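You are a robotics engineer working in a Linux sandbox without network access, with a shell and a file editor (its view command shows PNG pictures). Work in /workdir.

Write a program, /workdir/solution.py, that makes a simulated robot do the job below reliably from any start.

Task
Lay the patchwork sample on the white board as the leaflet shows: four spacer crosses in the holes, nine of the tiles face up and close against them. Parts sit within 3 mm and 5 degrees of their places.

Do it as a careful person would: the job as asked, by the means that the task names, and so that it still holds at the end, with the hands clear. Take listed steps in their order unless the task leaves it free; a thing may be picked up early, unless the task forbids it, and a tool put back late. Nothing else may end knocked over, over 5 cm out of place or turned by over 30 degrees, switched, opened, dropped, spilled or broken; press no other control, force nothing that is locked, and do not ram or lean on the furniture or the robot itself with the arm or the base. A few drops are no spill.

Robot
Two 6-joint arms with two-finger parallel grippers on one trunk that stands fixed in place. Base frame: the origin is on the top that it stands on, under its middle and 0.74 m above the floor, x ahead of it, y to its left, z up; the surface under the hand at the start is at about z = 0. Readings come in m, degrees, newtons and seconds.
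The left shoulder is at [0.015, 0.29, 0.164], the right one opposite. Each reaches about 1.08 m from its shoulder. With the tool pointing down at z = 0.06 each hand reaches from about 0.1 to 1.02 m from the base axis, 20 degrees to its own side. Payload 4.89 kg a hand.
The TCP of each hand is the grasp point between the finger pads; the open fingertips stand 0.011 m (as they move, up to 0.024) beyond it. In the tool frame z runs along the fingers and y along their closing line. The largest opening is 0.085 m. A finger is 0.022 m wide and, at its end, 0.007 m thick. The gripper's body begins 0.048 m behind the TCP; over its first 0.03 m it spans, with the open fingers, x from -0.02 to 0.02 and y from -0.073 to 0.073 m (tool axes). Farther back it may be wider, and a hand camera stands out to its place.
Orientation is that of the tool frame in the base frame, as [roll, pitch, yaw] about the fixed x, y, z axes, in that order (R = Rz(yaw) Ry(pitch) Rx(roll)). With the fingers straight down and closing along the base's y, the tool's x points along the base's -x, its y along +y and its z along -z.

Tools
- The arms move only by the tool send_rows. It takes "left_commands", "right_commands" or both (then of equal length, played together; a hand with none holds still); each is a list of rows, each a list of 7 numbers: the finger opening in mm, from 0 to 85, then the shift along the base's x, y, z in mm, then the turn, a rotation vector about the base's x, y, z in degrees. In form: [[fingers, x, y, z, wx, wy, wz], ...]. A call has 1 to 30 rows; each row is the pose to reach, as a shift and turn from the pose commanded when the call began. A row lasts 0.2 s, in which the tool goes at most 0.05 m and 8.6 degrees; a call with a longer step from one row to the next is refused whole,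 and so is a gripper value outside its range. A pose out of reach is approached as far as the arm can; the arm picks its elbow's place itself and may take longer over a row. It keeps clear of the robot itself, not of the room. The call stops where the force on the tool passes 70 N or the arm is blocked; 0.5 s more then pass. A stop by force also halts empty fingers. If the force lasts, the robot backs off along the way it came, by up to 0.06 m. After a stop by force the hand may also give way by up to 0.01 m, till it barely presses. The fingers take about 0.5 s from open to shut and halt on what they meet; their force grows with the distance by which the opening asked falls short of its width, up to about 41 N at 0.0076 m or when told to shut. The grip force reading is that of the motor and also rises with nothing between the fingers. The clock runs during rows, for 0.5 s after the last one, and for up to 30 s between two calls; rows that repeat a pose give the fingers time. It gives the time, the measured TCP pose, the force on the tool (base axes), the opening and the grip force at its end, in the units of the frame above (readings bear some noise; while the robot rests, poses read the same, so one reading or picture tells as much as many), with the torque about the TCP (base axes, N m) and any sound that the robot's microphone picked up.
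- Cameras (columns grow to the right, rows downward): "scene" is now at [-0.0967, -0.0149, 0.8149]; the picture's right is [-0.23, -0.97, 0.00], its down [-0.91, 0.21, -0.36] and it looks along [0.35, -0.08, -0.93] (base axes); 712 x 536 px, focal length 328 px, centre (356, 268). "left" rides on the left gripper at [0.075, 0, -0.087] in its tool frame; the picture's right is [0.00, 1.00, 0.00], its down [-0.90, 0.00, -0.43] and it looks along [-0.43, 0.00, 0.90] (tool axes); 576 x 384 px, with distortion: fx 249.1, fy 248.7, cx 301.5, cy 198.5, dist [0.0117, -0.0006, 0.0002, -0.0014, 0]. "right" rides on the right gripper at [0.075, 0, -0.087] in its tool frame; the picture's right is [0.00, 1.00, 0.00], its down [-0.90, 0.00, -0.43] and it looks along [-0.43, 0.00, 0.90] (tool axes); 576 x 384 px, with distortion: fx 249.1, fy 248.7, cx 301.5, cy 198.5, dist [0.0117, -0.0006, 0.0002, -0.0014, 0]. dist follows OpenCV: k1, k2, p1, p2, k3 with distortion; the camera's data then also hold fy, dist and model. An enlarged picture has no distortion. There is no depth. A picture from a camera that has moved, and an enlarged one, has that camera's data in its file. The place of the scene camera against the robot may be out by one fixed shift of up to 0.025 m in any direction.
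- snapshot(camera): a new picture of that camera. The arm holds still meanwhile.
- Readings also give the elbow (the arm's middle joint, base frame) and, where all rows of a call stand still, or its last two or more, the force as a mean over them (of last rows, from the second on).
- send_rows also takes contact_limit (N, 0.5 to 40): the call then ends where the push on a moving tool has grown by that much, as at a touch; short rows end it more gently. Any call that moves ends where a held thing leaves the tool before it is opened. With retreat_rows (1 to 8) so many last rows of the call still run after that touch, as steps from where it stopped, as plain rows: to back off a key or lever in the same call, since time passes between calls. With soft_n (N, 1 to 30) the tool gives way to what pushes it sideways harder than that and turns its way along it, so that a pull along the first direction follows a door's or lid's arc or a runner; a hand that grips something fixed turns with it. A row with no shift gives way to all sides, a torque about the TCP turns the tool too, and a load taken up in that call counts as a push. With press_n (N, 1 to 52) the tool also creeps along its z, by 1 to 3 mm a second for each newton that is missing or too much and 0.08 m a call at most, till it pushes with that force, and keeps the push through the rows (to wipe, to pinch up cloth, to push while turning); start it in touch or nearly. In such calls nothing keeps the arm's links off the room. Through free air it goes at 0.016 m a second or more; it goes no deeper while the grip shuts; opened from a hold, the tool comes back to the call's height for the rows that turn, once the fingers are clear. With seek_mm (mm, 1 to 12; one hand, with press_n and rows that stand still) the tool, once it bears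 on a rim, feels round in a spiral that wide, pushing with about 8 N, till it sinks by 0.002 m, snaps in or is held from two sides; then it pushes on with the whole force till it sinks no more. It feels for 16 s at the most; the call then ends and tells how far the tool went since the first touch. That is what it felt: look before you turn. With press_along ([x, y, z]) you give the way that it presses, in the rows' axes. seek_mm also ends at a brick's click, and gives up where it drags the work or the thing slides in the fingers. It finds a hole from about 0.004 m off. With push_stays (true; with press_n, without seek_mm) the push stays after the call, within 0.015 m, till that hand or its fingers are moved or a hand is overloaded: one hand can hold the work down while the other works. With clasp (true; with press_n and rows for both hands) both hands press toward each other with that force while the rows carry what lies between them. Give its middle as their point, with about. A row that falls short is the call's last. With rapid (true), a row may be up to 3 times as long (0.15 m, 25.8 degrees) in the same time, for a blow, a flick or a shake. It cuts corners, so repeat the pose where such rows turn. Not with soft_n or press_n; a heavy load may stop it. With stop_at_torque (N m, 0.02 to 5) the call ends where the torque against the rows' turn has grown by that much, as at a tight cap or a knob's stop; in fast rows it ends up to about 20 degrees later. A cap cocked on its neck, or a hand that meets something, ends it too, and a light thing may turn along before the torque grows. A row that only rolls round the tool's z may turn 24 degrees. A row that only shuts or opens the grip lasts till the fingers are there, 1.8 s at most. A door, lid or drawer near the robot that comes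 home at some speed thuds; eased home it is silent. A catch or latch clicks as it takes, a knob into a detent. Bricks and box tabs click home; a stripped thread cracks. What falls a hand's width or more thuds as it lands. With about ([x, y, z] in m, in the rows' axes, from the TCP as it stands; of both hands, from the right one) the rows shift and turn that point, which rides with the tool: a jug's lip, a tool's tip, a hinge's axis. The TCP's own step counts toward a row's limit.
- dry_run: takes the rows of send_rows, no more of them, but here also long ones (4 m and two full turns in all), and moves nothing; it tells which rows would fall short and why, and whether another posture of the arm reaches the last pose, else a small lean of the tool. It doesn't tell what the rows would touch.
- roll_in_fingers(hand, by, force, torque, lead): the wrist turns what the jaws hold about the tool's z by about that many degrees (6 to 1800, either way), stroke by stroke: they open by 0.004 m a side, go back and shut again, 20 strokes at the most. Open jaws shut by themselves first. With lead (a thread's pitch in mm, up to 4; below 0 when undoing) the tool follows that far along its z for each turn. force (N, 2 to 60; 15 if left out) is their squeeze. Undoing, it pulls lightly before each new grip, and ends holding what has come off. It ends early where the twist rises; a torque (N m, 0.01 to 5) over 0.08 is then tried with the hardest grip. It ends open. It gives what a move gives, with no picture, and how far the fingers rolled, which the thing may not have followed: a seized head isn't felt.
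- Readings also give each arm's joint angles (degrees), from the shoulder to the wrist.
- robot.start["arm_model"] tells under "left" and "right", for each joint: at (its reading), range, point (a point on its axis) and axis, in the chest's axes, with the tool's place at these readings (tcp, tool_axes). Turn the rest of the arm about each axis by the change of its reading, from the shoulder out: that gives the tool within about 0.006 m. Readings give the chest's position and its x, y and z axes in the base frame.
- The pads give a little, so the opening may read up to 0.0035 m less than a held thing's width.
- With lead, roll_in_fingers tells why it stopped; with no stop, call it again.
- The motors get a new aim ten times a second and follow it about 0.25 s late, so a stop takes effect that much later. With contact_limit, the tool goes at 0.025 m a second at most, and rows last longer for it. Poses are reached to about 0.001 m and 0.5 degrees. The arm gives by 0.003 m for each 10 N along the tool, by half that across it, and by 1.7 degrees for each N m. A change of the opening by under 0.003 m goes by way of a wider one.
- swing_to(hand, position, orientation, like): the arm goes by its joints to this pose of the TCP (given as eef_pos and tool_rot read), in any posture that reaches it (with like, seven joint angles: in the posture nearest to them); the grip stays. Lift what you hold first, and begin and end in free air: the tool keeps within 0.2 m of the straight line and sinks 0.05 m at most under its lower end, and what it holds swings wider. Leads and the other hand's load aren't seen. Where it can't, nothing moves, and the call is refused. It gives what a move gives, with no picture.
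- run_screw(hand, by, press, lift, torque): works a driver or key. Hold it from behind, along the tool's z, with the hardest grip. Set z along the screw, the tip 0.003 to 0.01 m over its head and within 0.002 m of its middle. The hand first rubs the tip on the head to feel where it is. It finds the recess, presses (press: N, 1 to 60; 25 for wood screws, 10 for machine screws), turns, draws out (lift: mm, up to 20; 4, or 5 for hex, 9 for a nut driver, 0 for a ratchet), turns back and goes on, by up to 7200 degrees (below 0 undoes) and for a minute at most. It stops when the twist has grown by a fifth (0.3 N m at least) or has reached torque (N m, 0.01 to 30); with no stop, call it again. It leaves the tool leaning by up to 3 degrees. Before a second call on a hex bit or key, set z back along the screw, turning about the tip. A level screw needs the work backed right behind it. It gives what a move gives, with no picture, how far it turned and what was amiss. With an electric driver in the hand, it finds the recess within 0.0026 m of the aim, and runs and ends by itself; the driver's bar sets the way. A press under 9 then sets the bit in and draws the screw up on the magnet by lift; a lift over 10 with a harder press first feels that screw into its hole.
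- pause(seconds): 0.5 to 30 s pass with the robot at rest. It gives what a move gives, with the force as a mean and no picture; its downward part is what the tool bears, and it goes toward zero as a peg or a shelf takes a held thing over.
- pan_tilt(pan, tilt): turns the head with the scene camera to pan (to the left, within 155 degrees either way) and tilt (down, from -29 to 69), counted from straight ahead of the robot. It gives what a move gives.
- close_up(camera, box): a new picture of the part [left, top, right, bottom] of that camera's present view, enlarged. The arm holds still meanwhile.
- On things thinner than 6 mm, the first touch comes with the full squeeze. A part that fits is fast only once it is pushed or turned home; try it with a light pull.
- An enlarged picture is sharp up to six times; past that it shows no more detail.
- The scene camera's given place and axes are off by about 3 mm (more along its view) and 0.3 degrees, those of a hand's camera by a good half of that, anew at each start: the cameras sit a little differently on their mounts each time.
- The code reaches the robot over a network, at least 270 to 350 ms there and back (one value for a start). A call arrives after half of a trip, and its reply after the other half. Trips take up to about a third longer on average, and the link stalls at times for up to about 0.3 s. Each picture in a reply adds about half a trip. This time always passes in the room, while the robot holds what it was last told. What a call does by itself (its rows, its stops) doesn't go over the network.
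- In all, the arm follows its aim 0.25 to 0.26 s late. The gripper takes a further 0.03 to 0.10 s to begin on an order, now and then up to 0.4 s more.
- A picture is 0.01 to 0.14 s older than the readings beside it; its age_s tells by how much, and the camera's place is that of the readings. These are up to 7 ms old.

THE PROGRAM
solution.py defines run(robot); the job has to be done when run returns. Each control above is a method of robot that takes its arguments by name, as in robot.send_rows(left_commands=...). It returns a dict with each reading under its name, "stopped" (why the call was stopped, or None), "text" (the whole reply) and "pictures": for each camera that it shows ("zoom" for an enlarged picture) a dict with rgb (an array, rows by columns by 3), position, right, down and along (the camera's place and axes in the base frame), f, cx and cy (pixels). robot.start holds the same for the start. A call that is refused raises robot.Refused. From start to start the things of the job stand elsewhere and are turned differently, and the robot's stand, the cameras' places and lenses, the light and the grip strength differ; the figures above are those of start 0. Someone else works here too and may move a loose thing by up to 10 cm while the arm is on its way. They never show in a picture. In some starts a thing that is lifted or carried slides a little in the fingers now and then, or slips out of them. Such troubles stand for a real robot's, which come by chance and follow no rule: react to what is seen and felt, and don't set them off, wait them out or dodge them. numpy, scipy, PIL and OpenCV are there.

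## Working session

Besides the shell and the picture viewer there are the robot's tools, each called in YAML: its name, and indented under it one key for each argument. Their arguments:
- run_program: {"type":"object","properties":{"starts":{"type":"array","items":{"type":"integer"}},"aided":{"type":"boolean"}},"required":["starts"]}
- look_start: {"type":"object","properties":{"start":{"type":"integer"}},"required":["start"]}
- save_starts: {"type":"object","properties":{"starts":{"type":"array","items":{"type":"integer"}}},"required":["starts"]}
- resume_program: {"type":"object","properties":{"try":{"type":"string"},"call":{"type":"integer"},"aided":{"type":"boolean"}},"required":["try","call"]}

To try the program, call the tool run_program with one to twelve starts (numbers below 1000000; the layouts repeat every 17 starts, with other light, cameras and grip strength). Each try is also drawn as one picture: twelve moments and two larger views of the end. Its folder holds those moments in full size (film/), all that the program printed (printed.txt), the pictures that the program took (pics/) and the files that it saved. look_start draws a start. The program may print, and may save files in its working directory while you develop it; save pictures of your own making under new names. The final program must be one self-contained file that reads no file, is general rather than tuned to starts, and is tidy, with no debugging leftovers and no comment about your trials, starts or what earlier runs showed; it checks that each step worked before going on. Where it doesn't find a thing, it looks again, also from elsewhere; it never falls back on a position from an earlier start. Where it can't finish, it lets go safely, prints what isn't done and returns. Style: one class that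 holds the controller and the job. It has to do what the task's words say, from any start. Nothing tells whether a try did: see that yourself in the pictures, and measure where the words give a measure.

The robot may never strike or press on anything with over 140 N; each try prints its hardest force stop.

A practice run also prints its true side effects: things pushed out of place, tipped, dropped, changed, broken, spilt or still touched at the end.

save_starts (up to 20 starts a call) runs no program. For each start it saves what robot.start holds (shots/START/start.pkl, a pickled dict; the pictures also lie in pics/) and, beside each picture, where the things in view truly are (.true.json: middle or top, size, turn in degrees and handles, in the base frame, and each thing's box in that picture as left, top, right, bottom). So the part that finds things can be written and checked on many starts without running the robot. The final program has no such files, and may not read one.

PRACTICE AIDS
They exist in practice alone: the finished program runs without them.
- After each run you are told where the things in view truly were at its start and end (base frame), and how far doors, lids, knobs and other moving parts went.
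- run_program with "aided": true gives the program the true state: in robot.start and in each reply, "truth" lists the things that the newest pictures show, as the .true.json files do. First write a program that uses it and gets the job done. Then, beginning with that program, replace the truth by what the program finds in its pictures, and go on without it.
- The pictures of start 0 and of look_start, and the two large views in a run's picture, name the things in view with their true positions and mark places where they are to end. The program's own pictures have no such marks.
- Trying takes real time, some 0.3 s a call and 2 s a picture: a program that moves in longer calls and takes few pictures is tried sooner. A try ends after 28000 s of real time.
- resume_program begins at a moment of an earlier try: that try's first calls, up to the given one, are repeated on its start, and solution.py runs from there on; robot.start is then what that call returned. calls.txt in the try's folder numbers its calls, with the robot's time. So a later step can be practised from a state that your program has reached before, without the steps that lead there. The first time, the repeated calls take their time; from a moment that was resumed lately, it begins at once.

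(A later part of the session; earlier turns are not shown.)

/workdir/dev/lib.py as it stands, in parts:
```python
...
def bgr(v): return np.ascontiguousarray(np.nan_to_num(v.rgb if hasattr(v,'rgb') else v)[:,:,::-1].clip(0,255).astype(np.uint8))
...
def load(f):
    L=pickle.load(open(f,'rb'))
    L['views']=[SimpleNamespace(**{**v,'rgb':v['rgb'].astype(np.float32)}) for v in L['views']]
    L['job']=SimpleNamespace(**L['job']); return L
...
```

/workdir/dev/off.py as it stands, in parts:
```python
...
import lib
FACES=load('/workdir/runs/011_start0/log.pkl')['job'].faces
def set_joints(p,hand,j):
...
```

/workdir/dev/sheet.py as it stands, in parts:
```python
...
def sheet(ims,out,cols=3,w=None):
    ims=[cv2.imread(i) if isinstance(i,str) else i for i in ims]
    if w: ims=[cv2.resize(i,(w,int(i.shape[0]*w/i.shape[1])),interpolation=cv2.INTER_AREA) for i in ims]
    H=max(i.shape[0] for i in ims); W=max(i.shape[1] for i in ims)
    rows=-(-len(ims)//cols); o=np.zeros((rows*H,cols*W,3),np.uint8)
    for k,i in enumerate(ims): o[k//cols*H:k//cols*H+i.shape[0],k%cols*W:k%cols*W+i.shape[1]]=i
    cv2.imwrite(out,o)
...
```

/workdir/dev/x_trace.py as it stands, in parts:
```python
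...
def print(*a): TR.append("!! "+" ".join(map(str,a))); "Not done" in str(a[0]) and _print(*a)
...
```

```bash
cd /workdir; cat dev/p5_job.py
```

```text
    # ------------------------------------------------------------ planning

    def obstacles(self, part):
        """Points on everything that stands on the table, but this part."""
        unknown = cv2.morphologyEx(np.uint8(~self.bare), cv2.MORPH_OPEN, np.ones((3, 3))) > 0
        points = [TABLE[unknown] + UP * BOARD_Z, carried(self.board, lattice(BOARD_HALF, BOARD_HALF, 0.003))]
        points += [carried(other.pose, other.points) for other in (*self.tiles.values(), *self.crosses)
                   if other is not part]
        return np.vstack([some.reshape(-1, 3) for some in points])

    def effort(self, hand, tools, support, park):
        """What it costs an arm to come down to each of these poses; infinite where it has no room."""
        shoulder = self.shoulder[hand]
        joints = joints_for(shoulder, tools)
        above = joints_for(shoulder, np.array([lifted(tool, support) for tool in tools]))
        room = np.minimum(self.room(hand, joints, park), self.room(hand, above, park))
        cost = (np.interp(room, [-0.008, 0, 0.015], [12, 3, 0]) + 2 * np.linalg.norm(tools[:, :3, 3] - shoulder, axis=1)
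                + 0.1 * np.abs(joints[:, 5] - self.joints(hand)[5]) + 0.7 * (self.tool(hand)[2, 3] > 0.45))
        for tried_hand, tried in self.tried:
            cost += 3 * (tried_hand == hand) * (np.abs((tools - tried) * (1, 1, 1, 10)).max((1, 2)) < 0.2)
        return np.where(room > -0.008, cost, np.inf)

    def picks(self, part, pose):
        """The ways to take a part that lies at this pose, the easiest first."""
        obstacles, support = self.obstacles(part), underside(part, pose)
        grasps = list(part.grasps(pose))
        tools = np.array([grasp.tool for grasp in grasps])
        arms = list(itertools.product(HANDS, PARKS))
        efforts = np.array([self.effort(hand, tools, support, park) + 2 * (park is not REST) for hand, park in arms])
        ways = []
        for grasp, effort in zip(grasps, efforts.T):
            if np.isinf(effort.min()):
                continue
            openings = np.add(grasp.width, part.slacks)
            free = np.array([clearance(grasp.tool, opening, obstacles, support) for opening in openings])
            tight = np.maximum(0.003 - free, 0) * 1000 + np.arange(len(free)) + 20 * (free < 0.0005)
            cost = grasp.cost + tight.min() + 20 * grasp.tool[2, 1] ** 2
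            for hand in HANDS:
                best = min((k for k, arm in enumerate(arms) if arm[0] == hand), key=effort.__getitem__)
                ways.append(SimpleNamespace(hand=hand, park=arms[best][1], grasp=grasp, free=free[tight.argmin()],
                                            opening=openings[tight.argmin()], cost=cost + effort[best]))
        return sorted((way for way in ways if np.isfinite(way.cost)), key=lambda way: way.cost)

    def puts(self, part, pose, way, goals):
        """The goals at which a part, taken from this pose in this way, can be let go of, the easiest first."""
        obstacles, tools = self.obstacles(part), np.array(goals) @ np.linalg.inv(pose) @ way.grasp.tool
        efforts = self.effort(way.hand, tools, BOARD_Z, way.park)
        for k in np.argsort(efforts)[:np.isfinite(efforts).sum()]:
            if clearance(tools[k], way.grasp.width + part.slacks[1], obstacles, BOARD_Z) > 0.001:
                yield goals[k]

    def direct_way(self, part, pose, ways):
        """The first of these ways to take a part from which it can be put in its place."""
        for way in ways:
            for goal in self.puts(part, pose, way, self.homes(part)) if way.grasp.exact else []:
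                return SimpleNamespace(**vars(way), goal=goal)
        return None

    def plan(self, part):
        """A way to the part's place or, where that is much easier, to a stop at which it is taken anew."""
        ways = self.picks(part, part.pose)
        best = self.direct_way(part, part.pose, ways) or SimpleNamespace(cost=np.inf)
        for way in ways[:3]:
            for stop in itertools.islice(self.puts(part, part.pose, way, self.stops(part)), 12):
                if best.cost < way.cost + 10:
                    break
                onward = self.direct_way(part, stop, self.picks(part, stop))
                if onward and way.cost + onward.cost + 6 < best.cost:
                    best = SimpleNamespace(**vars(way), goal=stop)
                    best.cost += onward.cost + 6
        return best

    def homes(self, part):
        """The poses to which a part is brought. A corner tile stays out by a finger's thickness."""
        if part.slot is None:
            return [pose for corner in self.empty_holes()
                    for pose in quarter_turns(moved(hole_pose(self.board, corner), -UP * PEG))]
        outs = [(0.016, 0.001), (0.001, 0.016)] if part.slot in CORNERS else [(0.0003, 0.0003)]
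        return [pose for out in outs for pose in
                self.alike(part.slot, slot_pose(self.board, part.slot) @ frame((*np.multiply(out, part.slot), 0)))]

    def stops(self, part):
        """Free poses near the corners of the board, where a part can be put down and taken anew."""
        if part.slot is None:
            middle = carried(part.pose, CROSS_MIDDLE)
            rest, turns = moved(part.pose, (-middle[0], -middle[1], -underside(part, part.pose))), 12
        else:
            rest, turns = frame(UP * TILE_THICK), 4
        obstacles = self.obstacles(part)
        high = carried(np.linalg.inv(self.board), obstacles[obstacles[:, 2] > BOARD_Z + 0.003])
        return [self.board @ frame((*spot, 0)) @ spun(2 * np.pi * k / turns) @ rest
                for spot in np.multiply(CORNERS, 0.072) if not (np.abs(high[:, :2] - spot).max(1) < 0.03).any()
                for k in range(turns)]

    # ------------------------------------------------------------ handling

    def holds(self):
        return abs(self.gap(self.held.hand) - self.held.grasp.width) < 0.006

    def check_hold(self):
        if not self.holds():
            raise Trouble(f"the fingers are {self.gap(self.held.hand) * 1000:.0f} mm apart "
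                          f"and do not hold the {self.held.part.name}")

    def descend(self, hand, tool):
        if not (self.line(hand, raised(tool, self.aim[hand][2, 3])) and self.line(hand, tool, 0.005, contact_limit=5)):
            raise Trouble(f"the {hand} hand was stopped on its way down: {self.state['stopped'] or 'it fell short'}")

    def rise(self, hand, support, aside=np.zeros(3)):
        """Goes up from the support to the height for carrying, at first aslant if it has to step aside."""
        top = moved(lifted(self.aim[hand], support), aside)
        knee = [moved(self.aim[hand], aside + UP * np.linalg.norm(aside))] if aside.any() else []
        if not all(self.line(hand, pose, 0.012) for pose in knee + [top]):
            raise Trouble(f"the {hand} hand was stopped on its way up: {self.state['stopped'] or 'it fell short'}")

    def sidestep(self, part):
        """The level shift with which a part rises past the mast and the feet of the arms."""
        aside, points = np.zeros(3), carried(part.pose, part.points)[:, :2]
        for post, radius in [(np.zeros(2), 0.085)] + [(shoulder[:2], 0.108) for shoulder in self.shoulder.values()]:
            away = points.mean(0) - post
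            aside[:2] += away / np.linalg.norm(away) * max(radius - np.linalg.norm(points - post, axis=1).min(), 0)
        return aside

    def approach(self, part):
        """Brings a hand over a part and measures it; gives the way to take it, or None if it may stay."""
        for _ in range(4):
            way, before = self.plan(part), part.pose
            if np.isinf(way.cost):
                raise Trouble(f"no hand gets at the {part.name}")
            way.grip = np.linalg.inv(before) @ way.grasp.tool
            self.trying = [(way.hand, pose @ way.grip) for pose in (before, way.goal)]
            self.make_way(way.hand, way.park)
            self.set_opening(way.hand, max(way.opening, 0.032))
            self.travel(way.hand, lifted(way.grasp.tool, underside(part, before)))
            self.see(way.hand, part)
            if self.nearly_home(part):
                return None
            if (way.free > 0.0005 and distance(before, part.pose) < np.clip(way.free, 0.001, 0.004)
                    and angle(before, part.pose) < 5 * DEG):
                return way
        raise Trouble(f"there is no room for the fingers at the {part.name}")

    def bring(self, part):
        """Takes a part, carries it to the planned goal and looks how it came to lie."""
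        way = self.approach(part)
        if way is None:
            return
        hand, aside = way.hand, self.sidestep(part)
        self.set_opening(hand, way.opening)
        self.descend(hand, part.pose @ way.grip)
        self.settle(hand, part.pose @ way.grip)
        self.held = SimpleNamespace(hand=hand, part=part, grasp=way.grasp, grip=way.grip)
        self.set_opening(hand, max(way.grasp.width - 0.012, 0), rows=6)
        self.held.grip = np.linalg.inv(part.pose) @ self.tool(hand)
        self.check_hold()
        self.rise(hand, underside(part, part.pose), aside)
        part.pose = moved(part.pose, aside)
        self.put(way.goal)
        self.see(hand, part)

    def put(self, goal):
        """Carries the held part over its goal, measures it in the fingers, lowers it and lets go."""
        hand, part = self.held.hand, self.held.part
        support, opening = underside(part, goal), self.held.grasp.width + part.slacks[1]
        first_touch = (BOARD_Z if part.slot is None else BOARD_Z - PEG + CROSS_TOP) - support
        self.see_held()
        for _ in range(3):
            for _ in range(3):
                self.travel(hand, lifted(goal @ self.held.grip, support), 0.025)
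                if self.see_held():
                    break
            if clearance(goal @ self.held.grip, opening, self.obstacles(part), BOARD_Z - 0.001) < 0:
                raise Trouble(f"the {part.name} has slid too far in the fingers")
            start = moved(goal, UP * (first_touch + 0.012)) @ self.held.grip
            self.descend(hand, start)
            self.settle(hand, start, 0.0015, 0.35 * DEG)
            if self.lower(goal, first_touch):
                self.set_opening(hand, opening)
                self.held, part.pose = None, goal
                return self.rise(hand, support)
            self.line(hand, raised(self.aim[hand], lifted(goal @ self.held.grip, support)[2, 3]), 0.01)
        raise Trouble(f"the {part.name} does not go down into its place")

    def lower(self, goal, first_touch):
        """Creeps onto the vertical through the goal and down along it; tells whether the held part got home."""
        def to_go():
            return (goal - self.tool(hand) @ np.linalg.inv(self.held.grip))[:3, 3]

        def home(within):
            self.check_hold()
            return -to_go()[2] < within

        hand = self.held.hand
        for _ in range(8):
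            if -to_go()[2] < first_touch + 0.003:
                break
            self.creep(hand, (*to_go()[:2], -0.003), 3, 2)
        for force in (3, 6):
            for _ in range(10):
                if self.creep(hand, -UP, force, int(np.clip(-to_go()[2] * 1000, 3, 20))) < 0.001:
                    break
            if home(0.002):
                return True
        if self.held.part.slot is None and not home(0.004):
            self.creep(hand, -UP, 8, 4, seek_mm=4)
        return home(0.004)

    def push(self, part, axis):
        """Pushes a tile against the crosses along an axis of the board, with the edges of both fingers."""
        inward = -part.slot[axis] * self.board[:3, axis]
        misfit = self.misfit(part)
        run_up = 0.005 + 0.03 * misfit[3]
        start = raised(part.pose, BOARD_Z + 0.003 + fingertip(PUSH_GAP))[:3, 3]
        start = start - inward * (TILE / 2 + FINGER_HALF + run_up)
        tools = np.array([tool_down(start, np.arctan2(sign * inward[1], sign * inward[0])) for sign in (1, -1)])
        efforts = np.array([self.effort(hand, tools, BOARD_Z, REST) for hand in HANDS])
        which, turn = np.unravel_index(efforts.argmin(), efforts.shape)
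        hand, tool = HANDS[which], tools[turn]
        if np.isinf(efforts.min()) or clearance(tool, PUSH_GAP, self.obstacles(part), BOARD_Z) < 0.001:
            raise Trouble(f"there is no room to push the {part.name}")
        self.trying = [(hand, tool)]
        self.make_way(hand)
        self.set_opening(hand, PUSH_GAP)
        self.travel(hand, lifted(tool, BOARD_Z))
        self.descend(hand, tool)
        self.settle(hand, tool)
        end = moved(tool, inward * (run_up + misfit[axis]))
        self.line(hand, moved(end, -inward * 0.003), 0.002, contact_limit=4)
        for _ in range(6):
            left = (end - self.tool(hand))[:3, 3] @ inward
            if left < 0.0003 or (self.creep(hand, inward, 2, 3) < 0.0003 and left < 0.001):
                break
        self.line(hand, moved(self.aim[hand], -inward * 0.004))
        self.rise(hand, BOARD_Z)
        part.pose = moved(part.pose, inward * misfit[axis])
        self.set_opening(hand, TILE + part.slacks[0])
        self.line(hand, moved(self.aim[hand], inward * (TILE / 2 + FINGER_HALF)))
        self.see(hand, part)

    def let_go(self):
        """Puts a held part back where it was taken and draws the hands up."""
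        if self.held:
            hand, part = self.held.hand, self.held.part
            tool = part.pose @ self.held.grip
            if self.holds() and distance(self.tool(hand), tool) > 0.003:
                with contextlib.suppress(Trouble, self.robot.Refused):
                    above = lifted(tool, underside(part, part.pose))
                    self.line(hand, raised(self.aim[hand], max(self.aim[hand][2, 3], above[2, 3])), 0.012)
                    self.travel(hand, above, 0.025)
                    self.descend(hand, tool)
            self.set_opening(hand, min(max(self.gap(hand), self.held.grasp.width) + part.slacks[1], WIDE))
            self.held = None
        for hand in HANDS:
            if self.aim[hand][2, 3] < 0.11:
                self.line(hand, raised(self.aim[hand], 0.11), 0.012)

    # ------------------------------------------------------------ the steps

    def hole_of(self, cross):
        """The hole in which a cross sits squarely, or None."""
        for corner in CORNERS:
            seat = moved(hole_pose(self.board, corner), -UP * PEG)
            if distance(seat, cross.pose) < 0.002 and angle(nearest(quarter_turns(cross.pose), seat), seat) < 4 * DEG:
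                return corner
        return None

    def empty_holes(self):
        filled = [self.hole_of(cross) for cross in self.crosses]
        return [corner for corner in CORNERS if corner not in filled]

    def misfit(self, tile):
        """A tile's offset from its slot along the board's axes, outward if it has an outer side; then its turn."""
        slot = slot_pose(self.board, tile.slot)
        x, y, z = carried(np.linalg.inv(slot), tile.pose[:3, 3])
        offsets = [offset * side if side else abs(offset) for offset, side in zip((x, y, z), (*tile.slot, 0))]
        return np.array([*offsets, angle(nearest(self.alike(tile.slot, tile.pose), slot), slot)])

    def in_place(self, slot):
        if slot not in self.tiles:
            return False
        misfit = self.misfit(self.tiles[slot])
        return np.linalg.norm(misfit[:3]) < 0.002 and misfit[3] < 3 * DEG

    def nearly_home(self, part):
        """Whether a part is in its place, or lies so that pushing it inward takes it there."""
        if part.slot is None:
            return self.hole_of(part) is not None
        *offsets, height, turn = self.misfit(part)
        if part.slot == MIDDLE or height > 0.001 or turn > 12 * DEG:
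            return self.in_place(part.slot)
        if part.slot in EDGES:
            return max(np.abs(offsets)) < 0.007
        return max(offsets) < 0.019 and min(offsets) > (-0.0015 if max(offsets) < 0.008 else -0.0002)

    def set_cross(self):
        def loose():
            return [cross for cross in self.crosses if not self.hole_of(cross)]

        self.search(loose)
        if not loose():
            raise Trouble("no loose cross is seen")
        cross = min(loose(), key=lambda one: self.plan(one).cost - 12 * (one.pose[2, 2] < 0.7))
        for _ in range(3):
            self.bring(cross)
            if self.nearly_home(cross):
                return
        raise Trouble("the cross does not sit squarely in its hole")

    def lay_tile(self, slot):
        self.search(lambda: slot in self.tiles)
        if slot not in self.tiles:
            raise Trouble(f"the {NAMES[slot]} tile is not seen")
        tile = self.tiles[slot]
        for _ in range(6):
            outward = self.misfit(tile)[:2] * np.abs(slot)
            if not self.nearly_home(tile):
                self.bring(tile)
            elif outward.max() > 0.001 or not self.in_place(slot):
                self.push(tile, np.argmax(outward + 0.01 * np.abs(slot)))
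            else:
                break
        if not self.in_place(slot):
            raise Trouble(f"the {tile.name} does not lie in its place")

    def still_to_do(self):
        """The steps that are not done, in the leaflet's order."""
        steps = [(f"the {NAMES[corner]} cross", self.set_cross) for corner in self.empty_holes()]
        return steps + [(f"the {NAMES[slot]} tile", functools.partial(self.lay_tile, slot))
                        for slot in SLOTS if not self.in_place(slot)]

    def prepare(self):
        for hand in HANDS:
            self.line(hand, raised(self.aim[hand], max(self.aim[hand][2, 3], 0.40)), 0.04)
        for hand in HANDS:
            self.park(hand, REST)
        self.read_signs()
        self.calibrate()

    def work(self):
        """Works through the steps; after any trouble, and at the end, it looks over the whole table again."""
        failures, ready = collections.Counter(), False
        for _ in range(30):
            step = "the preparation"
            try:
                if not ready:
                    self.prepare()
                    ready = True
                self.survey()
                if not self.still_to_do():
                    return
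                while self.still_to_do():
                    step, action = self.still_to_do()[0]
                    action()
            except (Trouble, self.robot.Refused) as trouble:
                print(f"Trouble with {step}: {trouble}.")
                self.tried, self.trying = self.tried + self.trying, []
                self.let_go()
                failures[step] += 1
                if failures[step] == 6:
                    break
        left = [step for step, _ in self.still_to_do()] if ready else ["the whole sample"]
        print("Not done:", ", ".join(left) or "the last check")


def run(robot):
    Patchwork(robot).work()
```

```bash
cd /workdir; cat dev/x_log.py dev/x_trace.py dev/x_drop.py dev/lib.py dev/ed.py; ls runs | tail -14; ls runs/015_start25
```

```text
import pickle, time, traceback
np.set_printoptions(precision=4, suppress=True, linewidth=170)
LOG = []
_look = Patchwork.look
def look(self, camera, points):
    v = _look(self, camera, points)
    LOG.append(dict(camera=camera, rgb=v.rgb.astype(np.uint8), pose=v.pose.copy(), f=v.f, centre=v.centre, t=self.state['time_s'],
                    tool=self.tool(camera) if camera in HANDS else None, gap=self.gap(camera) if camera in HANDS else None,
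                    by=[f.name for f in traceback.extract_stack()[-5:-1]]))
    return v
Patchwork.look = look
def dump(s, **more):
    keep = {k: v for k, v in vars(s).items() if k not in ('robot', 'state')}
    pickle.dump(dict(views=LOG, job=keep, **more), open('log.pkl', 'wb'))

def mm(v): return np.round(np.asarray(v)*1000,1).tolist()
def rv(a,b): return np.round(turn_between(a,b)/DEG,1).tolist()
def wrap(name, after):
    f=getattr(Patchwork,name)
    def g(self,*a,**k):
        pre=SimpleNamespace(t=time.process_time(),poses=[x.pose.copy() for x in a if hasattr(x,'slot')])
        r=f(self,*a,**k); msg=after(self,r,pre,*a,**k)
        if msg: TR.append(f"{self.state['time_s']:6.1f} #{self.robot.n} {name} {msg}")
        return r
    setattr(Patchwork,name,g)
TR=[]
_print=print
def print(*a): TR.append("!! "+" ".join(map(str,a))); "Not done" in str(a[0]) and _print(*a)
def tilt(p): return round(np.arccos(np.clip(abs(p[2,2]),0,1))/DEG,1)
wrap('calibrate',lambda s,r,p: f"board {mm(s.board[:2,3])} {heading(s.board)/DEG:.2f} gains {[g.round(2).tolist() for g in s.gains.values()]}")
wrap('survey',lambda s,r,p: f"tiles {len(s.tiles)} crosses {[(mm(carried(c.pose,CROSS_MIDDLE)),tilt(c.pose)) for c in s.crosses]} misfits {[(k,mm(s.misfit(t)[:3]),round(s.misfit(t)[3]/DEG,1)) for k,t in s.tiles.items() if abs(s.misfit(t)[:3]).max()<.03]} cpu {time.process_time()-p.t:.1f}".replace('np.float64',''))
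wrap('plan',lambda s,w,p,part: 'NONE' if np.isinf(w.cost) else f"{part.name} at {mm(part.pose[:3,3])} {w.hand} park {w.park[0]/DEG:.0f} lean {tilt(w.grasp.tool)} w {w.grasp.width*1000:.0f} open {w.opening*1000:.0f} free {w.free*1000:.1f} cost {w.cost:.1f} goal {mm(carried(np.linalg.inv(s.board),w.goal[:3,3]))} cpu {time.process_time()-p.t:.1f}")
wrap('see',lambda s,r,p,h,part: f"v{len(LOG)-1} {part.name} {mm(part.pose[:3,3])} tilt {tilt(part.pose)} change {mm((part.pose-p.poses[0])[:3,3])} {rv(p.poses[0],part.pose)}")
_sh=Patchwork.see_held
def see_held(s):
    g=s.held.grip; ok=_sh(s); r=s.held.grip; h=s.held.hand
    TR.append(f"{s.state['time_s']:6.1f} #{s.robot.n} held v{len(LOG)-1} {mm((np.linalg.inv(r)-np.linalg.inv(g))[:3,3])} {rv(np.linalg.inv(g),np.linalg.inv(r))} gap {s.gap(h)} F {s.state.get(h+'_mean force')}")
    if s.held.grasp.exact: LOG[-1]['grip']=g
    return ok
Patchwork.see_held=see_held
wrap('settle',lambda s,r,p,h,goal,*a: f"{mm((s.tool(h)-goal)[:3,3])} {rv(goal,s.tool(h))}")
wrap("creep",lambda s,r,p,h,d,f,n,**k: (f>3 or k) and f"F{f} n{n} {k or ''} went {r*1000:.1f} at {mm(s.tool(h)[:3,3])} force {s.state.get(h+'_mean force')} {s.state['stopped'] or ''}")
wrap('lower',lambda s,r,p,goal,ft: f"{r} off {mm((s.tool(s.held.hand)@np.linalg.inv(s.held.grip)-goal)[:3,3])} {rv(goal,s.tool(s.held.hand)@np.linalg.inv(s.held.grip))}")
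wrap('push',lambda s,r,p,part,axis: f"{part.name} axis {axis} -> {mm(s.misfit(part)[:3])} {s.misfit(part)[3]/DEG:.1f}")
wrap('send',lambda s,r,p,h,poses,**k: None if r or 'press_n' in k else f"NOT REACHED {h} {k} {s.state['stopped']} off {mm((s.tool(h)-poses[-1])[:3,3])} {rv(poses[-1],s.tool(h))} force {s.state[h+'_wrist_force']}")
class Counting:
    def __init__(s,r): s.r=r; s.n=0; s.start=r.start; s.Refused=r.Refused
    def __getattr__(s,k):
        def f(**a):
            s.n+=1; r=getattr(s.r,k)(**a)
            for l in r.get('text','').splitlines():
                if any(w in l.lower() for w in ('sound','thud','heard','click','crack')): TR.append(f'   #{s.n} TEXT {l}')
            return r
        return f
def run(robot):
    s=Patchwork(Counting(robot))
    try: s.work()
    except Exception: print(traceback.format_exc())
    open('trace.txt','w').write('\n'.join(TR)+'\n')
    for p in (*s.tiles.values(),*s.crosses): p.grasps=None
    s.held=None
    dump(s)
import copy
_survey=Patchwork.survey
def survey(s):
    _survey(s)
    if not FIRST:
        d=copy.deepcopy({k:v for k,v in vars(s).items() if k not in('robot','state')})
        for p in (*d['tiles'].values(),*d['crosses']): p.grasps=None
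        FIRST.append(d); pickle.dump(d,open('first.pkl','wb'))
FIRST=[]; Patchwork.survey=survey

RNG=np.random.default_rng()
COUNT=[None]; P_DROP=0.25
_rise=Patchwork.rise
def rise(s,hand,*a):
    _rise(s,hand,*a)
    COUNT[0]=int(RNG.integers(0,3)) if s.held and RNG.random()<P_DROP else None
Patchwork.rise=rise
_send=Patchwork.send
def send(s,hand,poses,**k):
    if s.held and COUNT[0] is not None:
        COUNT[0]-=1
        if COUNT[0]<0:
            COUNT[0]=None
            _send(s,hand,poses[:int(RNG.integers(1,len(poses)+1))],**k)
            g=s.opening[hand]*1000; w=s.gap(hand)*1000+5
            at=s.tool(hand)@np.linalg.inv(s.held.grip)
            s.state.update(s.robot.send_rows(**{hand+'_commands':[[w,0,0,0,0,0,0]]*5+[[g,0,0,0,0,0,0]]*4}))
            print(f"INJECTED drop of {s.held.part.name} at {mm(carried(np.linalg.inv(s.board),at[:3,3]))}")
            s.state['stopped']='dropped'
            return False
    return _send(s,hand,poses,**k)
Patchwork.send=send
import glob,pickle,json,time,sys
open('/tmp/allparts%d.py'%__import__('os').getpid()+'','w').write(''.join(open(_f).read() for _f in sorted(glob.glob('/workdir/dev/p[0-9]*.py')))); exec(compile(open('/tmp/allparts%d.py'%__import__('os').getpid()+'').read(),'/tmp/allparts%d.py'%__import__('os').getpid()+'','exec'))
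sys.path.insert(0,'/workdir/dev'); from sheet import sheet
np.set_printoptions(precision=4,suppress=True,linewidth=170)
def mkview(p,fix=np.eye(4)):
    T=frame(p['position'],Rotation.from_matrix(np.array([p['right'],p['down'],p['along']]).T).as_rotvec())
    return SimpleNamespace(rgb=p['rgb'].astype(np.float32),pose=fix@T,f=p['f'],centre=np.array([p['cx'],p['cy']])-.5)
def bgr(v): return np.ascontiguousarray(np.nan_to_num(v.rgb if hasattr(v,'rgb') else v)[:,:,::-1].clip(0,255).astype(np.uint8))
def draw_outline(im,v,outline,pose,col=(0,0,255)):
    for x,y,a,b,_ in outline:
        P=project(v,carried(pose,[(x+a,y+b,0),(x+a,y-b,0),(x-a,y-b,0),(x-a,y+b,0)]))
        cv2.polylines(im,[np.round(P*16).astype(np.int32)],True,col,1,cv2.LINE_AA,4)
def truth(s):
    o={}
    for l in open('/workdir/view/all.txt'): pass
    return o
def load(f):
    L=pickle.load(open(f,'rb'))
    L['views']=[SimpleNamespace(**{**v,'rgb':v['rgb'].astype(np.float32)}) for v in L['views']]
    L['job']=SimpleNamespace(**L['job']); return L
def truth(s):
    import re
    t=open('/workdir/view/all.txt').read().split('--- ')[1+s%17]; o=[]
    for l in t.splitlines()[1:]:
        m=re.match(r'\s*(.*?) (\[.*?\]) (\[.*?\]) (\S+) (\S+)',l)
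        if m: o.append((m[1],np.array(eval(m[2])),float(m[4]),float(m[5])))
    return o
NAME={(1,1):'chequered',(1,0):'trellis',(1,-1):'petal',(0,1):'wheel',(0,0):'daisy',(0,-1):'diamond',(-1,1):'square',(-1,0):'star',(-1,-1):'lattice'}
def sub(f,a,b):
    s=open(f).read(); assert s.count(a)==1,(f,a,s.count(a)); open(f,'w').write(s.replace(a,b))
def between(f,a,b,new):
    s=open(f).read(); i=s.index(a); j=s.index(b,i) if b else len(s); open(f,'w').write(s[:i]+new+s[j:])
H,A,V,M,K,J,T=['/workdir/dev/'+n+'.py' for n in 'p0_head p1_arm p2_vision p3_motion p4_look p5_job x_trace'.split()]
014_start8
014_start9
015_start10
015_start13
015_start17
015_start18
015_start19
015_start20
015_start25
015_start26
015_start29
015_start32
015_start6
015_start7
calls.txt
film
film.png
first.pkl
log.pkl
pics
printed.txt
solution.py
trace.txt
```

```bash
cd /workdir; awk '{t=$1+0} t>=780 || /!!/' runs/015_start25/trace.txt | cut -c1-230 | head -90
```

```text
!! INJECTED drop of cross at [28.2, -28.4, 25.5]
!! Trouble with the far left cross: the right hand was stopped on its way down: dropped.
!! INJECTED drop of cross at [-72.7, 71.8, 59.3]
!! Trouble with the far left cross: the left arm did not get through: dropped.
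!! Trouble with the far left cross: the right arm did not get through: stopped in row 6 (right hand): the held thing left the tool; the commanded pose is now the measured one.
 792.3 #340 see v75 cross [389.0, -95.2, 30.6] tilt 78.7 change [0.4, -2.5, 2.6] [60.2, -92.6, -10.5]
 792.3 #340 plan cross at [389.0, -95.2, 30.6] left park 55 lean 54.0 w 12 open 32 free 3.1 cost 9.4 goal [28.0, -28.0, -9.0] cpu 1.2
 801.4 #343 see v76 cross [388.5, -95.9, 30.6] tilt 78.7 change [-0.5, -0.6, 0.0] [0.0, 0.0, 0.1]
 810.3 #346 settle [0.1, -0.0, 0.2] [-0.2, -0.0, 0.1]
 816.9 #350 held v77 [1.7, -0.4, -0.9] [-0.0, 3.7, 0.0] gap 0.0115 F [0.03, 0.15, -0.28]
 825.5 #354 held v78 [-0.8, 0.0, 1.3] [-0.1, -0.4, 0.2] gap 0.0115 F [-0.06, -0.04, -0.2]
 829.4 #357 held v79 [0.1, 0.0, -0.3] [0.0, -0.4, 0.1] gap 0.0115 F [0.41, -0.12, -0.25]
 836.4 #360 settle [-0.1, 0.1, -1.0] [0.2, 0.2, 0.1]
 847.7 #367 lower True off [-0.3, 0.6, 0.1] [0.1, 0.0, 0.2]
 853.8 #371 see v80 cross [347.2, -125.5, 40.6] tilt 78.7 change [-0.8, 2.5, 31.6] [-71.8, -71.4, -0.3]
 853.8 #371 plan cross at [347.2, -125.5, 40.6] right park 55 lean 54.0 w 12 open 32 free 3.3 cost 8.6 goal [28.0, -28.0, -9.0] cpu 1.2
 873.8 #376 see v81 cross [330.4, -106.0, 40.6] tilt 78.7 change [-16.7, 19.5, 0.0] [-117.1, -105.2, -1.5]
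 873.8 #376 plan cross at [330.4, -106.0, 40.6] right park 55 lean 54.0 w 12 open 32 free 6.2 cost 1.1 goal [28.0, -28.0, -9.0] cpu 1.1
 891.9 #380 see v82 cross [349.2, -129.2, 18.0] tilt 0.0 change [18.8, -23.2, -22.6] [-76.1, -66.9, 3.0]
 891.9 #380 plan cross at [349.2, -129.2, 18.0] right park 55 lean 0.0 w 12 open 32 free 25.3 cost 0.9 goal [28.0, -28.0, -9.0] cpu 1.1
 906.6 #383 see v83 cross [330.2, -105.8, 40.6] tilt 78.7 change [-19.0, 23.4, 22.6] [76.1, 66.9, -3.1]
 906.6 #383 plan cross at [330.2, -105.8, 40.6] right park 55 lean 54.0 w 12 open 32 free 6.2 cost 1.0 goal [28.0, -28.0, -9.0] cpu 1.1
 918.3 #386 see v84 cross [348.0, -127.5, 9.0] tilt 0.0 change [17.7, -21.7, -31.6] [-76.3, -66.7, 2.9]
 918.3 #386 plan middle tile at [368.8, 248.9, 10.0] left park 55 lean 0.0 w 52 open 64 free 17.4 cost 1.5 goal [0.0, 0.0, 10.0] cpu 0.8
 941.9 #391 see v85 middle tile [368.5, 248.0, 10.0] tilt 0.0 change [-0.3, -0.8, -0.0] [0.0, 0.0, 0.1]
 955.7 #397 settle [-0.2, -0.2, -0.1] [0.4, 0.0, -0.2]
 962.2 #401 held v86 [-0.0, -0.2, -0.3] [-0.2, -0.1, 0.1] gap 0.052 F [-0.01, 0.05, -0.48]
 967.4 #402 send NOT REACHED left {} stopped in row 16 (left hand): the held thing left the tool; the commanded pose is now the measured one off [5.3, 30.1, -0.4] [0.3, 0.3, 8.3] force [-0.2, 0.4, 0.6]
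!! Trouble with the middle tile: the left arm did not get through: stopped in row 16 (left hand): the held thing left the tool; the commanded pose is now the measured one.
 975.9 #412 survey tiles 9 crosses [([292.0, -127.6, 26.5], (0.0)), ([348.0, -127.5, 26.5], (0.0)), ([348.7, -72.6, 26.5], (0.0)), ([339.9, -111.6, 35.5], (0.0))] misfits [((0, 0), [16.9, 22.0, 0.0], (24.6))] cpu 9.8
 975.9 #412 plan cross at [339.9, -111.6, 18.0] right park 55 lean 0.0 w 12 open 32 free 1.7 cost 3.0 goal [-28.0, 28.0, -9.0] cpu 1.6
 975.9 #412 plan cross at [339.9, -111.6, 18.0] right park 55 lean 0.0 w 12 open 32 free 1.7 cost 3.0 goal [-28.0, 28.0, -9.0] cpu 1.5
 998.5 #415 see v94 cross [350.0, -121.1, 19.9] tilt 43.4 change [10.0, -9.5, 1.9] [-13.3, -41.5, -17.0]
 998.5 #415 plan cross at [350.0, -121.1, 19.9] right park 55 lean 29.7 w 12 open 24 free 5.2 cost 4.5 goal [-28.0, 28.0, -9.0] cpu 2.6
1010.7 #418 see v95 cross [359.3, -125.9, 29.9] tilt 88.4 change [9.4, -4.8, 10.0] [-23.8, -41.9, -1.2]
1010.7 #418 plan NONE
!! Trouble with the near left cross: no hand gets at the cross.
1047.1 #427 survey tiles 9 crosses [([292.0, -127.6, 26.5], (0.0)), ([348.0, -127.5, 26.5], (0.0)), ([348.7, -72.6, 26.5], (0.0)), ([340.1, -111.6, 35.5], (0.0))] misfits [((0, 0), [16.9, 22.0, 0.0], (24.6))] cpu 8.1
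1047.1 #427 plan cross at [340.1, -111.6, 18.0] right park 55 lean 0.0 w 12 open 32 free 1.2 cost 3.4 goal [-28.0, 28.0, -9.0] cpu 1.1
1047.1 #427 plan cross at [340.1, -111.6, 18.0] right park 55 lean 0.0 w 12 open 32 free 1.2 cost 3.4 goal [-28.0, 28.0, -9.0] cpu 1.0
1067.2 #430 see v103 cross [350.0, -120.5, 19.9] tilt 43.8 change [9.9, -8.9, 1.9] [-11.0, -42.7, -19.2]
1067.2 #430 plan cross at [350.0, -120.5, 19.9] right park 55 lean 30.4 w 12 open 24 free 4.9 cost 5.0 goal [-28.0, 28.0, -9.0] cpu 2.4
1083.6 #434 see v104 cross [339.2, -108.9, 18.0] tilt 12.8 change [-10.9, 11.6, -1.9] [29.3, 36.3, 6.1]
1083.6 #434 plan cross at [339.2, -108.9, 18.0] right park 55 lean 12.8 w 12 open 32 free 7.8 cost 1.6 goal [-28.0, 28.0, -9.0] cpu 1.3
1093.9 #437 see v105 cross [326.8, -99.3, 23.0] tilt 60.8 change [-12.3, 9.6, 5.0] [37.9, 37.5, 6.4]
1093.9 #437 plan cross at [326.8, -99.3, 23.0] right park 55 lean 60.8 w 12 open 32 free 4.0 cost 1.6 goal [-28.0, 28.0, -9.0] cpu 2.3
1112.5 #441 see v106 cross [335.3, -104.7, 18.2] tilt 23.5 change [8.5, -5.4, -4.8] [-27.1, -31.5, -7.9]
!! Trouble with the near left cross: there is no room for the fingers at the cross.
1125.4 #450 survey tiles 9 crosses [([292.0, -127.6, 26.5], (0.0)), ([348.0, -127.5, 26.5], (0.0)), ([348.7, -72.6, 26.5], (0.0)), ([340.2, -111.6, 35.5], (0.0))] misfits [((0, 0), [16.9, 22.0, 0.0], (24.6))] cpu 7.5
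1125.4 #450 plan cross at [340.2, -111.6, 18.0] right park 55 lean 0.0 w 12 open 32 free 1.1 cost 3.6 goal [-28.0, 28.0, -9.0] cpu 1.2
1125.4 #450 plan cross at [340.2, -111.6, 18.0] right park 55 lean 0.0 w 12 open 32 free 1.1 cost 3.6 goal [-28.0, 28.0, -9.0] cpu 1.2
1145.3 #453 see v114 cross [350.5, -120.7, 19.9] tilt 44.0 change [10.4, -9.1, 1.9] [-10.4, -43.0, -20.0]
1145.3 #453 plan cross at [350.5, -120.7, 19.9] right park 55 lean 30.6 w 12 open 24 free 5.0 cost 5.0 goal [-28.0, 28.0, -9.0] cpu 2.1
1161.3 #457 see v115 cross [339.0, -108.6, 18.0] tilt 13.1 change [-11.6, 12.1, -1.9] [29.5, 36.8, 6.3]
1161.3 #457 plan cross at [339.0, -108.6, 18.0] right park 55 lean 13.1 w 12 open 32 free 7.8 cost 1.6 goal [-28.0, 28.0, -9.0] cpu 1.3
1171.1 #460 see v116 cross [326.7, -99.8, 22.6] tilt 59.0 change [-12.2, 8.8, 4.6] [35.6, 37.0, 7.2]
1171.1 #460 plan cross at [326.7, -99.8, 22.6] left park 55 lean 59.0 w 12 open 32 free 3.8 cost 2.4 goal [-28.0, 28.0, -9.0] cpu 2.2
1191.9 #465 see v117 cross [334.7, -106.1, 18.1] tilt 20.7 change [7.9, -6.2, -4.5] [-28.0, -30.7, -7.6]
!! Trouble with the near left cross: there is no room for the fingers at the cross.
1203.9 #474 survey tiles 9 crosses [([292.0, -127.6, 26.5], (0.0)), ([348.0, -127.5, 26.5], (0.0)), ([348.7, -72.6, 26.5], (0.0)), ([340.0, -111.7, 35.5], (0.0))] misfits [((0, 0), [16.9, 22.0, 0.0], (24.6))] cpu 9.6
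1203.9 #474 plan cross at [340.0, -111.7, 18.0] right park 55 lean 0.0 w 12 open 32 free 1.6 cost 3.1 goal [-28.0, 28.0, -9.0] cpu 1.5
1203.9 #474 plan cross at [340.0, -111.7, 18.0] right park 55 lean 0.0 w 12 open 32 free 1.6 cost 3.1 goal [-28.0, 28.0, -9.0] cpu 1.4
1226.4 #477 see v125 cross [349.8, -121.4, 19.9] tilt 44.0 change [9.7, -9.7, 1.9] [-13.9, -41.9, -17.8]
1226.4 #477 plan cross at [349.8, -121.4, 19.9] right park 55 lean 30.1 w 12 open 32 free 2.0 cost 4.6 goal [-28.0, 28.0, -9.0] cpu 2.5
1243.1 #481 see v126 cross [339.4, -109.7, 18.0] tilt 11.6 change [-10.4, 11.7, -1.9] [30.1, 34.6, 5.8]
1243.1 #481 plan cross at [339.4, -109.7, 18.0] right park 55 lean 11.6 w 12 open 32 free 8.0 cost 1.6 goal [-28.0, 28.0, -9.0] cpu 1.3
1253.7 #484 see v127 cross [327.2, -99.9, 22.2] tilt 57.2 change [-12.2, 9.8, 4.2] [36.4, 36.6, 6.4]
1253.7 #484 plan cross at [327.2, -99.9, 22.2] right park 55 lean 42.5 w 12 open 32 free 5.1 cost 2.8 goal [-28.0, 28.0, -9.0] cpu 2.6
1266.9 #487 see v128 cross [347.0, -116.9, 43.7] tilt 75.3 change [19.8, -17.1, 21.5] [-75.8, -120.8, -62.9]
!! Trouble with the near left cross: there is no room for the fingers at the cross.
1278.7 #496 survey tiles 9 crosses [([292.0, -127.6, 26.5], (0.0)), ([348.0, -127.5, 26.5], (0.0)), ([348.7, -72.6, 26.5], (0.0)), ([340.0, -111.7, 35.5], (0.0))] misfits [((0, 0), [16.9, 22.0, 0.0], (24.6))] cpu 9.1
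1278.7 #496 plan cross at [340.0, -111.7, 18.0] right park 55 lean 0.0 w 12 open 32 free 1.5 cost 3.1 goal [-28.0, 28.0, -9.0] cpu 1.3
1278.7 #496 plan cross at [340.0, -111.7, 18.0] right park 55 lean 0.0 w 12 open 32 free 1.5 cost 3.1 goal [-28.0, 28.0, -9.0] cpu 1.4
1300.2 #499 see v136 cross [350.4, -120.8, 19.8] tilt 43.6 change [10.4, -9.1, 1.8] [-11.5, -42.3, -18.3]
1300.2 #499 plan cross at [350.4, -120.8, 19.8] right park 55 lean 30.2 w 12 open 24 free 5.3 cost 4.9 goal [-28.0, 28.0, -9.0] cpu 2.4
1317.2 #503 see v137 cross [339.5, -108.9, 18.0] tilt 13.3 change [-10.9, 12.0, -1.8] [29.5, 35.0, 6.4]
1317.2 #503 plan cross at [339.5, -108.9, 18.0] right park 55 lean 13.3 w 12 open 32 free 7.9 cost 1.8 goal [-28.0, 28.0, -9.0] cpu 1.5
1326.8 #506 see v138 cross [327.3, -99.8, 22.7] tilt 58.8 change [-12.2, 9.1, 4.7] [36.5, 36.8, 7.4]
1326.8 #506 plan cross at [327.3, -99.8, 22.7] right park 55 lean 44.2 w 12 open 32 free 4.9 cost 3.2 goal [-28.0, 28.0, -9.0] cpu 2.8
1345.5 #510 see v139 cross [337.6, -109.1, 18.0] tilt 11.7 change [10.3, -9.3, -4.7] [-37.1, -32.4, -5.0]
!! Trouble with the near left cross: there is no room for the fingers at the cross.
1358.9 #519 survey tiles 9 crosses [([292.0, -127.6, 26.5], (0.0)), ([348.0, -127.5, 26.5], (0.0)), ([348.7, -72.6, 26.5], (0.0)), ([340.1, -111.5, 35.5], (0.0))] misfits [((0, 0), [16.9, 22.0, 0.0], (24.6))] cpu 9.7
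1358.9 #519 plan cross at [340.1, -111.5, 18.0] right park 55 lean 0.0 w 12 open 32 free 1.1 cost 3.6 goal [-28.0, 28.0, -9.0] cpu 1.6
1358.9 #519 plan cross at [340.1, -111.5, 18.0] right park 55 lean 0.0 w 12 open 32 free 1.1 cost 3.6 goal [-28.0, 28.0, -9.0] cpu 1.5
1381.7 #522 see v147 cross [350.5, -120.9, 19.9] tilt 43.9 change [10.4, -9.5, 1.9] [-11.2, -42.7, -19.3]
1381.7 #522 plan cross at [350.5, -120.9, 19.9] right park 55 lean 30.4 w 12 open 24 free 5.3 cost 4.9 goal [-28.0, 28.0, -9.0] cpu 2.3
1398.9 #526 see v148 cross [339.4, -108.8, 18.0] tilt 13.5 change [-11.1, 12.1, -1.9] [29.9, 35.0, 6.5]
1398.9 #526 plan cross at [339.4, -108.8, 18.0] right park 55 lean 13.5 w 12 open 32 free 8.0 cost 1.8 goal [-28.0, 28.0, -9.0] cpu 1.5
1410.0 #529 see v149 cross [327.1, -99.6, 22.5] tilt 58.2 change [-12.2, 9.2, 4.5] [35.8, 36.7, 7.6]
1410.0 #529 plan cross at [327.1, -99.6, 22.5] left park 55 lean 43.6 w 12 open 32 free 4.9 cost 4.0 goal [-28.0, 28.0, -9.0] cpu 2.1
```

```bash
cd /workdir; cat > /tmp/v.py <<'E'
import sys
sys.path.insert(0,'/workdir/dev')
from lib import *
L=load(sys.argv[1]+'/log.pkl'); ids=[int(a) for a in sys.argv[3:]]
ims=[]
for i in ids:
    im=bgr(L['views'][i]); cv2.putText(im,str(i),(10,30),0,1,(255,0,0),2); ims.append(im)
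sheet(ims,sys.argv[2],min(4,len(ims)),400)
E
cp /tmp/v.py dev/v.py; python3 dev/v.py runs/015_start25 /tmp/a.png 74 75 80 81 82 83 84 87 94 95 104 105
```

```text
(no output)
```

View /tmp/a.png

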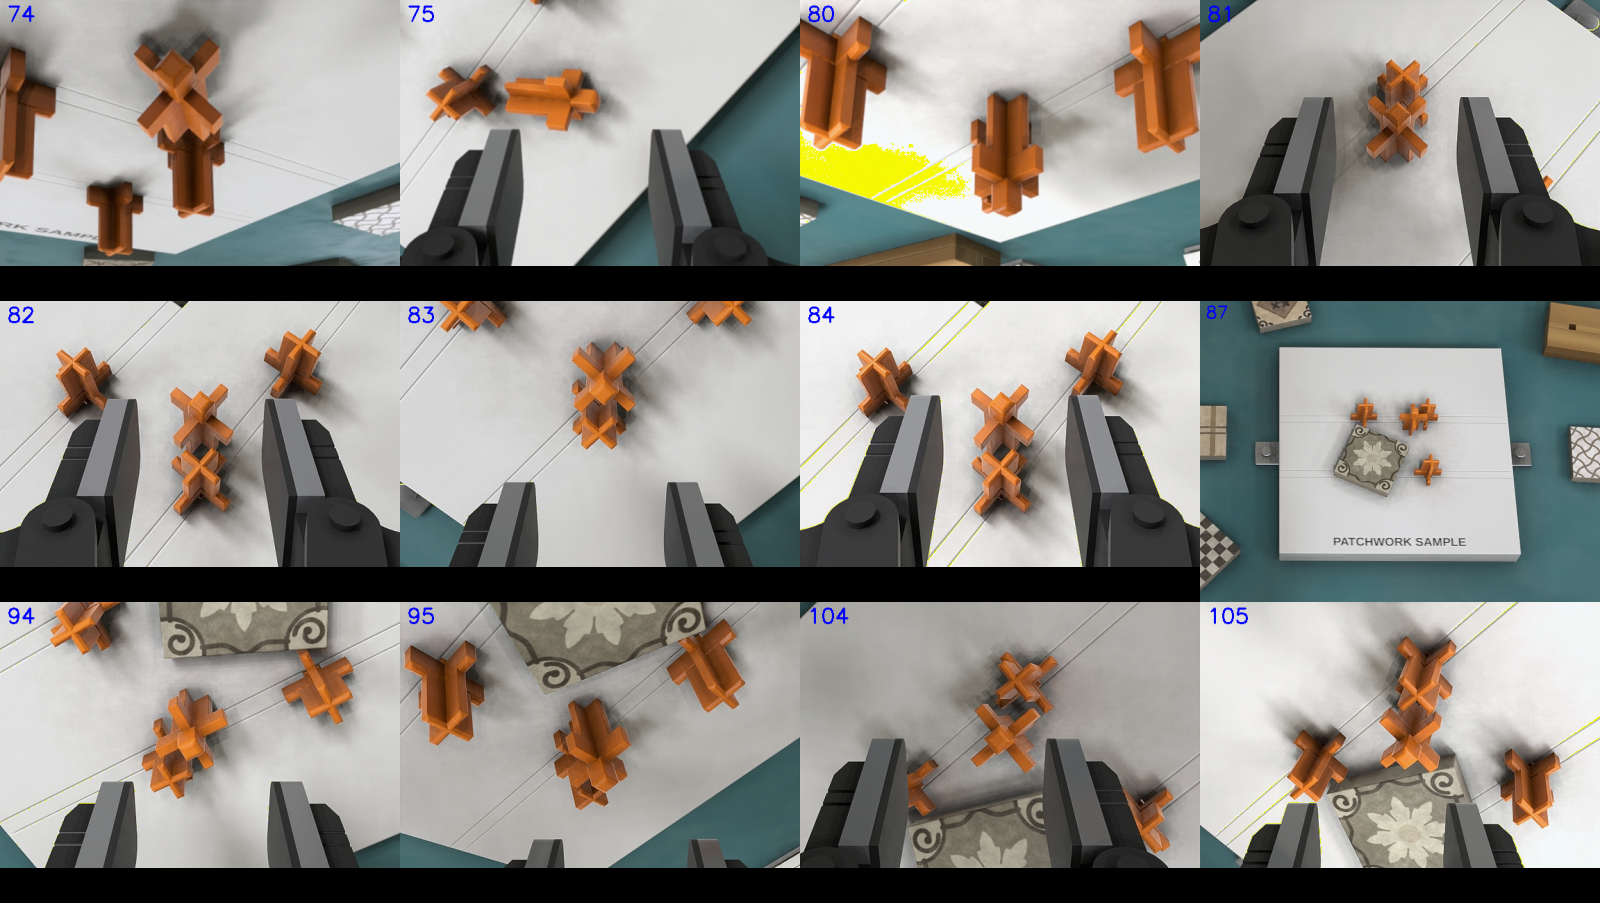

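```bash
cd /workdir; grep -n '!!' runs/015_start20/trace.txt | cut -c1-200; python3 - <<'E'
import sys
sys.path.insert(0,'/workdir/dev')
from lib import *
L=load('runs/015_start20/log.pkl'); V=L['views']; print(len(V))
ids=[i for i,v in enumerate(V) if v.camera=='scene' and 'survey' in v.by and 'look_round' in v.by]
print(ids)
i=ids[-1]
ims=[bgr(V[i])]+[bgr(V[k]) for k in range(i+7,min(i+10,len(V)))]
sheet(ims,'/tmp/a.png',2,700)
E
grep -c 'left the tool' runs/0*/printed.txt runs/0*/trace.txt 2>/dev/null | grep -v ':0'
```

```text
13:!! Trouble with the far left cross: the cross has slid too far in the fingers.
26:!! Trouble with the far left cross: the cross has slid too far in the fingers.
36:!! Trouble with the far left cross: the cross does not sit in the fingers as expected.
57:!! INJECTED drop of cross at [33.0, -165.8, 51.3]
58:!! Trouble with the far left cross: the left arm did not get through: dropped.
76:!! Trouble with the far left cross: the cross has slid too far in the fingers.
133:!! INJECTED drop of left tile at [-7.9, 49.6, 54.6]
134:!! Trouble with the left tile: the left arm did not get through: dropped.
136:!! Trouble with the left tile: the left tile is not seen.
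138:!! Trouble with the left tile: the left tile is not seen.
140:!! Trouble with the left tile: the left tile is not seen.
142:!! Trouble with the left tile: the left tile is not seen.
144:!! Trouble with the left tile: the left tile is not seen.
145:!! Not done: the left tile, the right tile, the near tile, the far left tile, the far right tile, the near left tile, the near right tile
198
[17, 28, 39, 48, 61, 73, 103, 122, 141, 160, 179]
runs/014_start1/printed.txt:1
runs/014_start1/trace.txt:2
runs/015_start18/trace.txt:2
runs/015_start25/trace.txt:4
runs/015_start26/trace.txt:6
runs/015_start32/trace.txt:2
runs/015_start7/trace.txt:4
```

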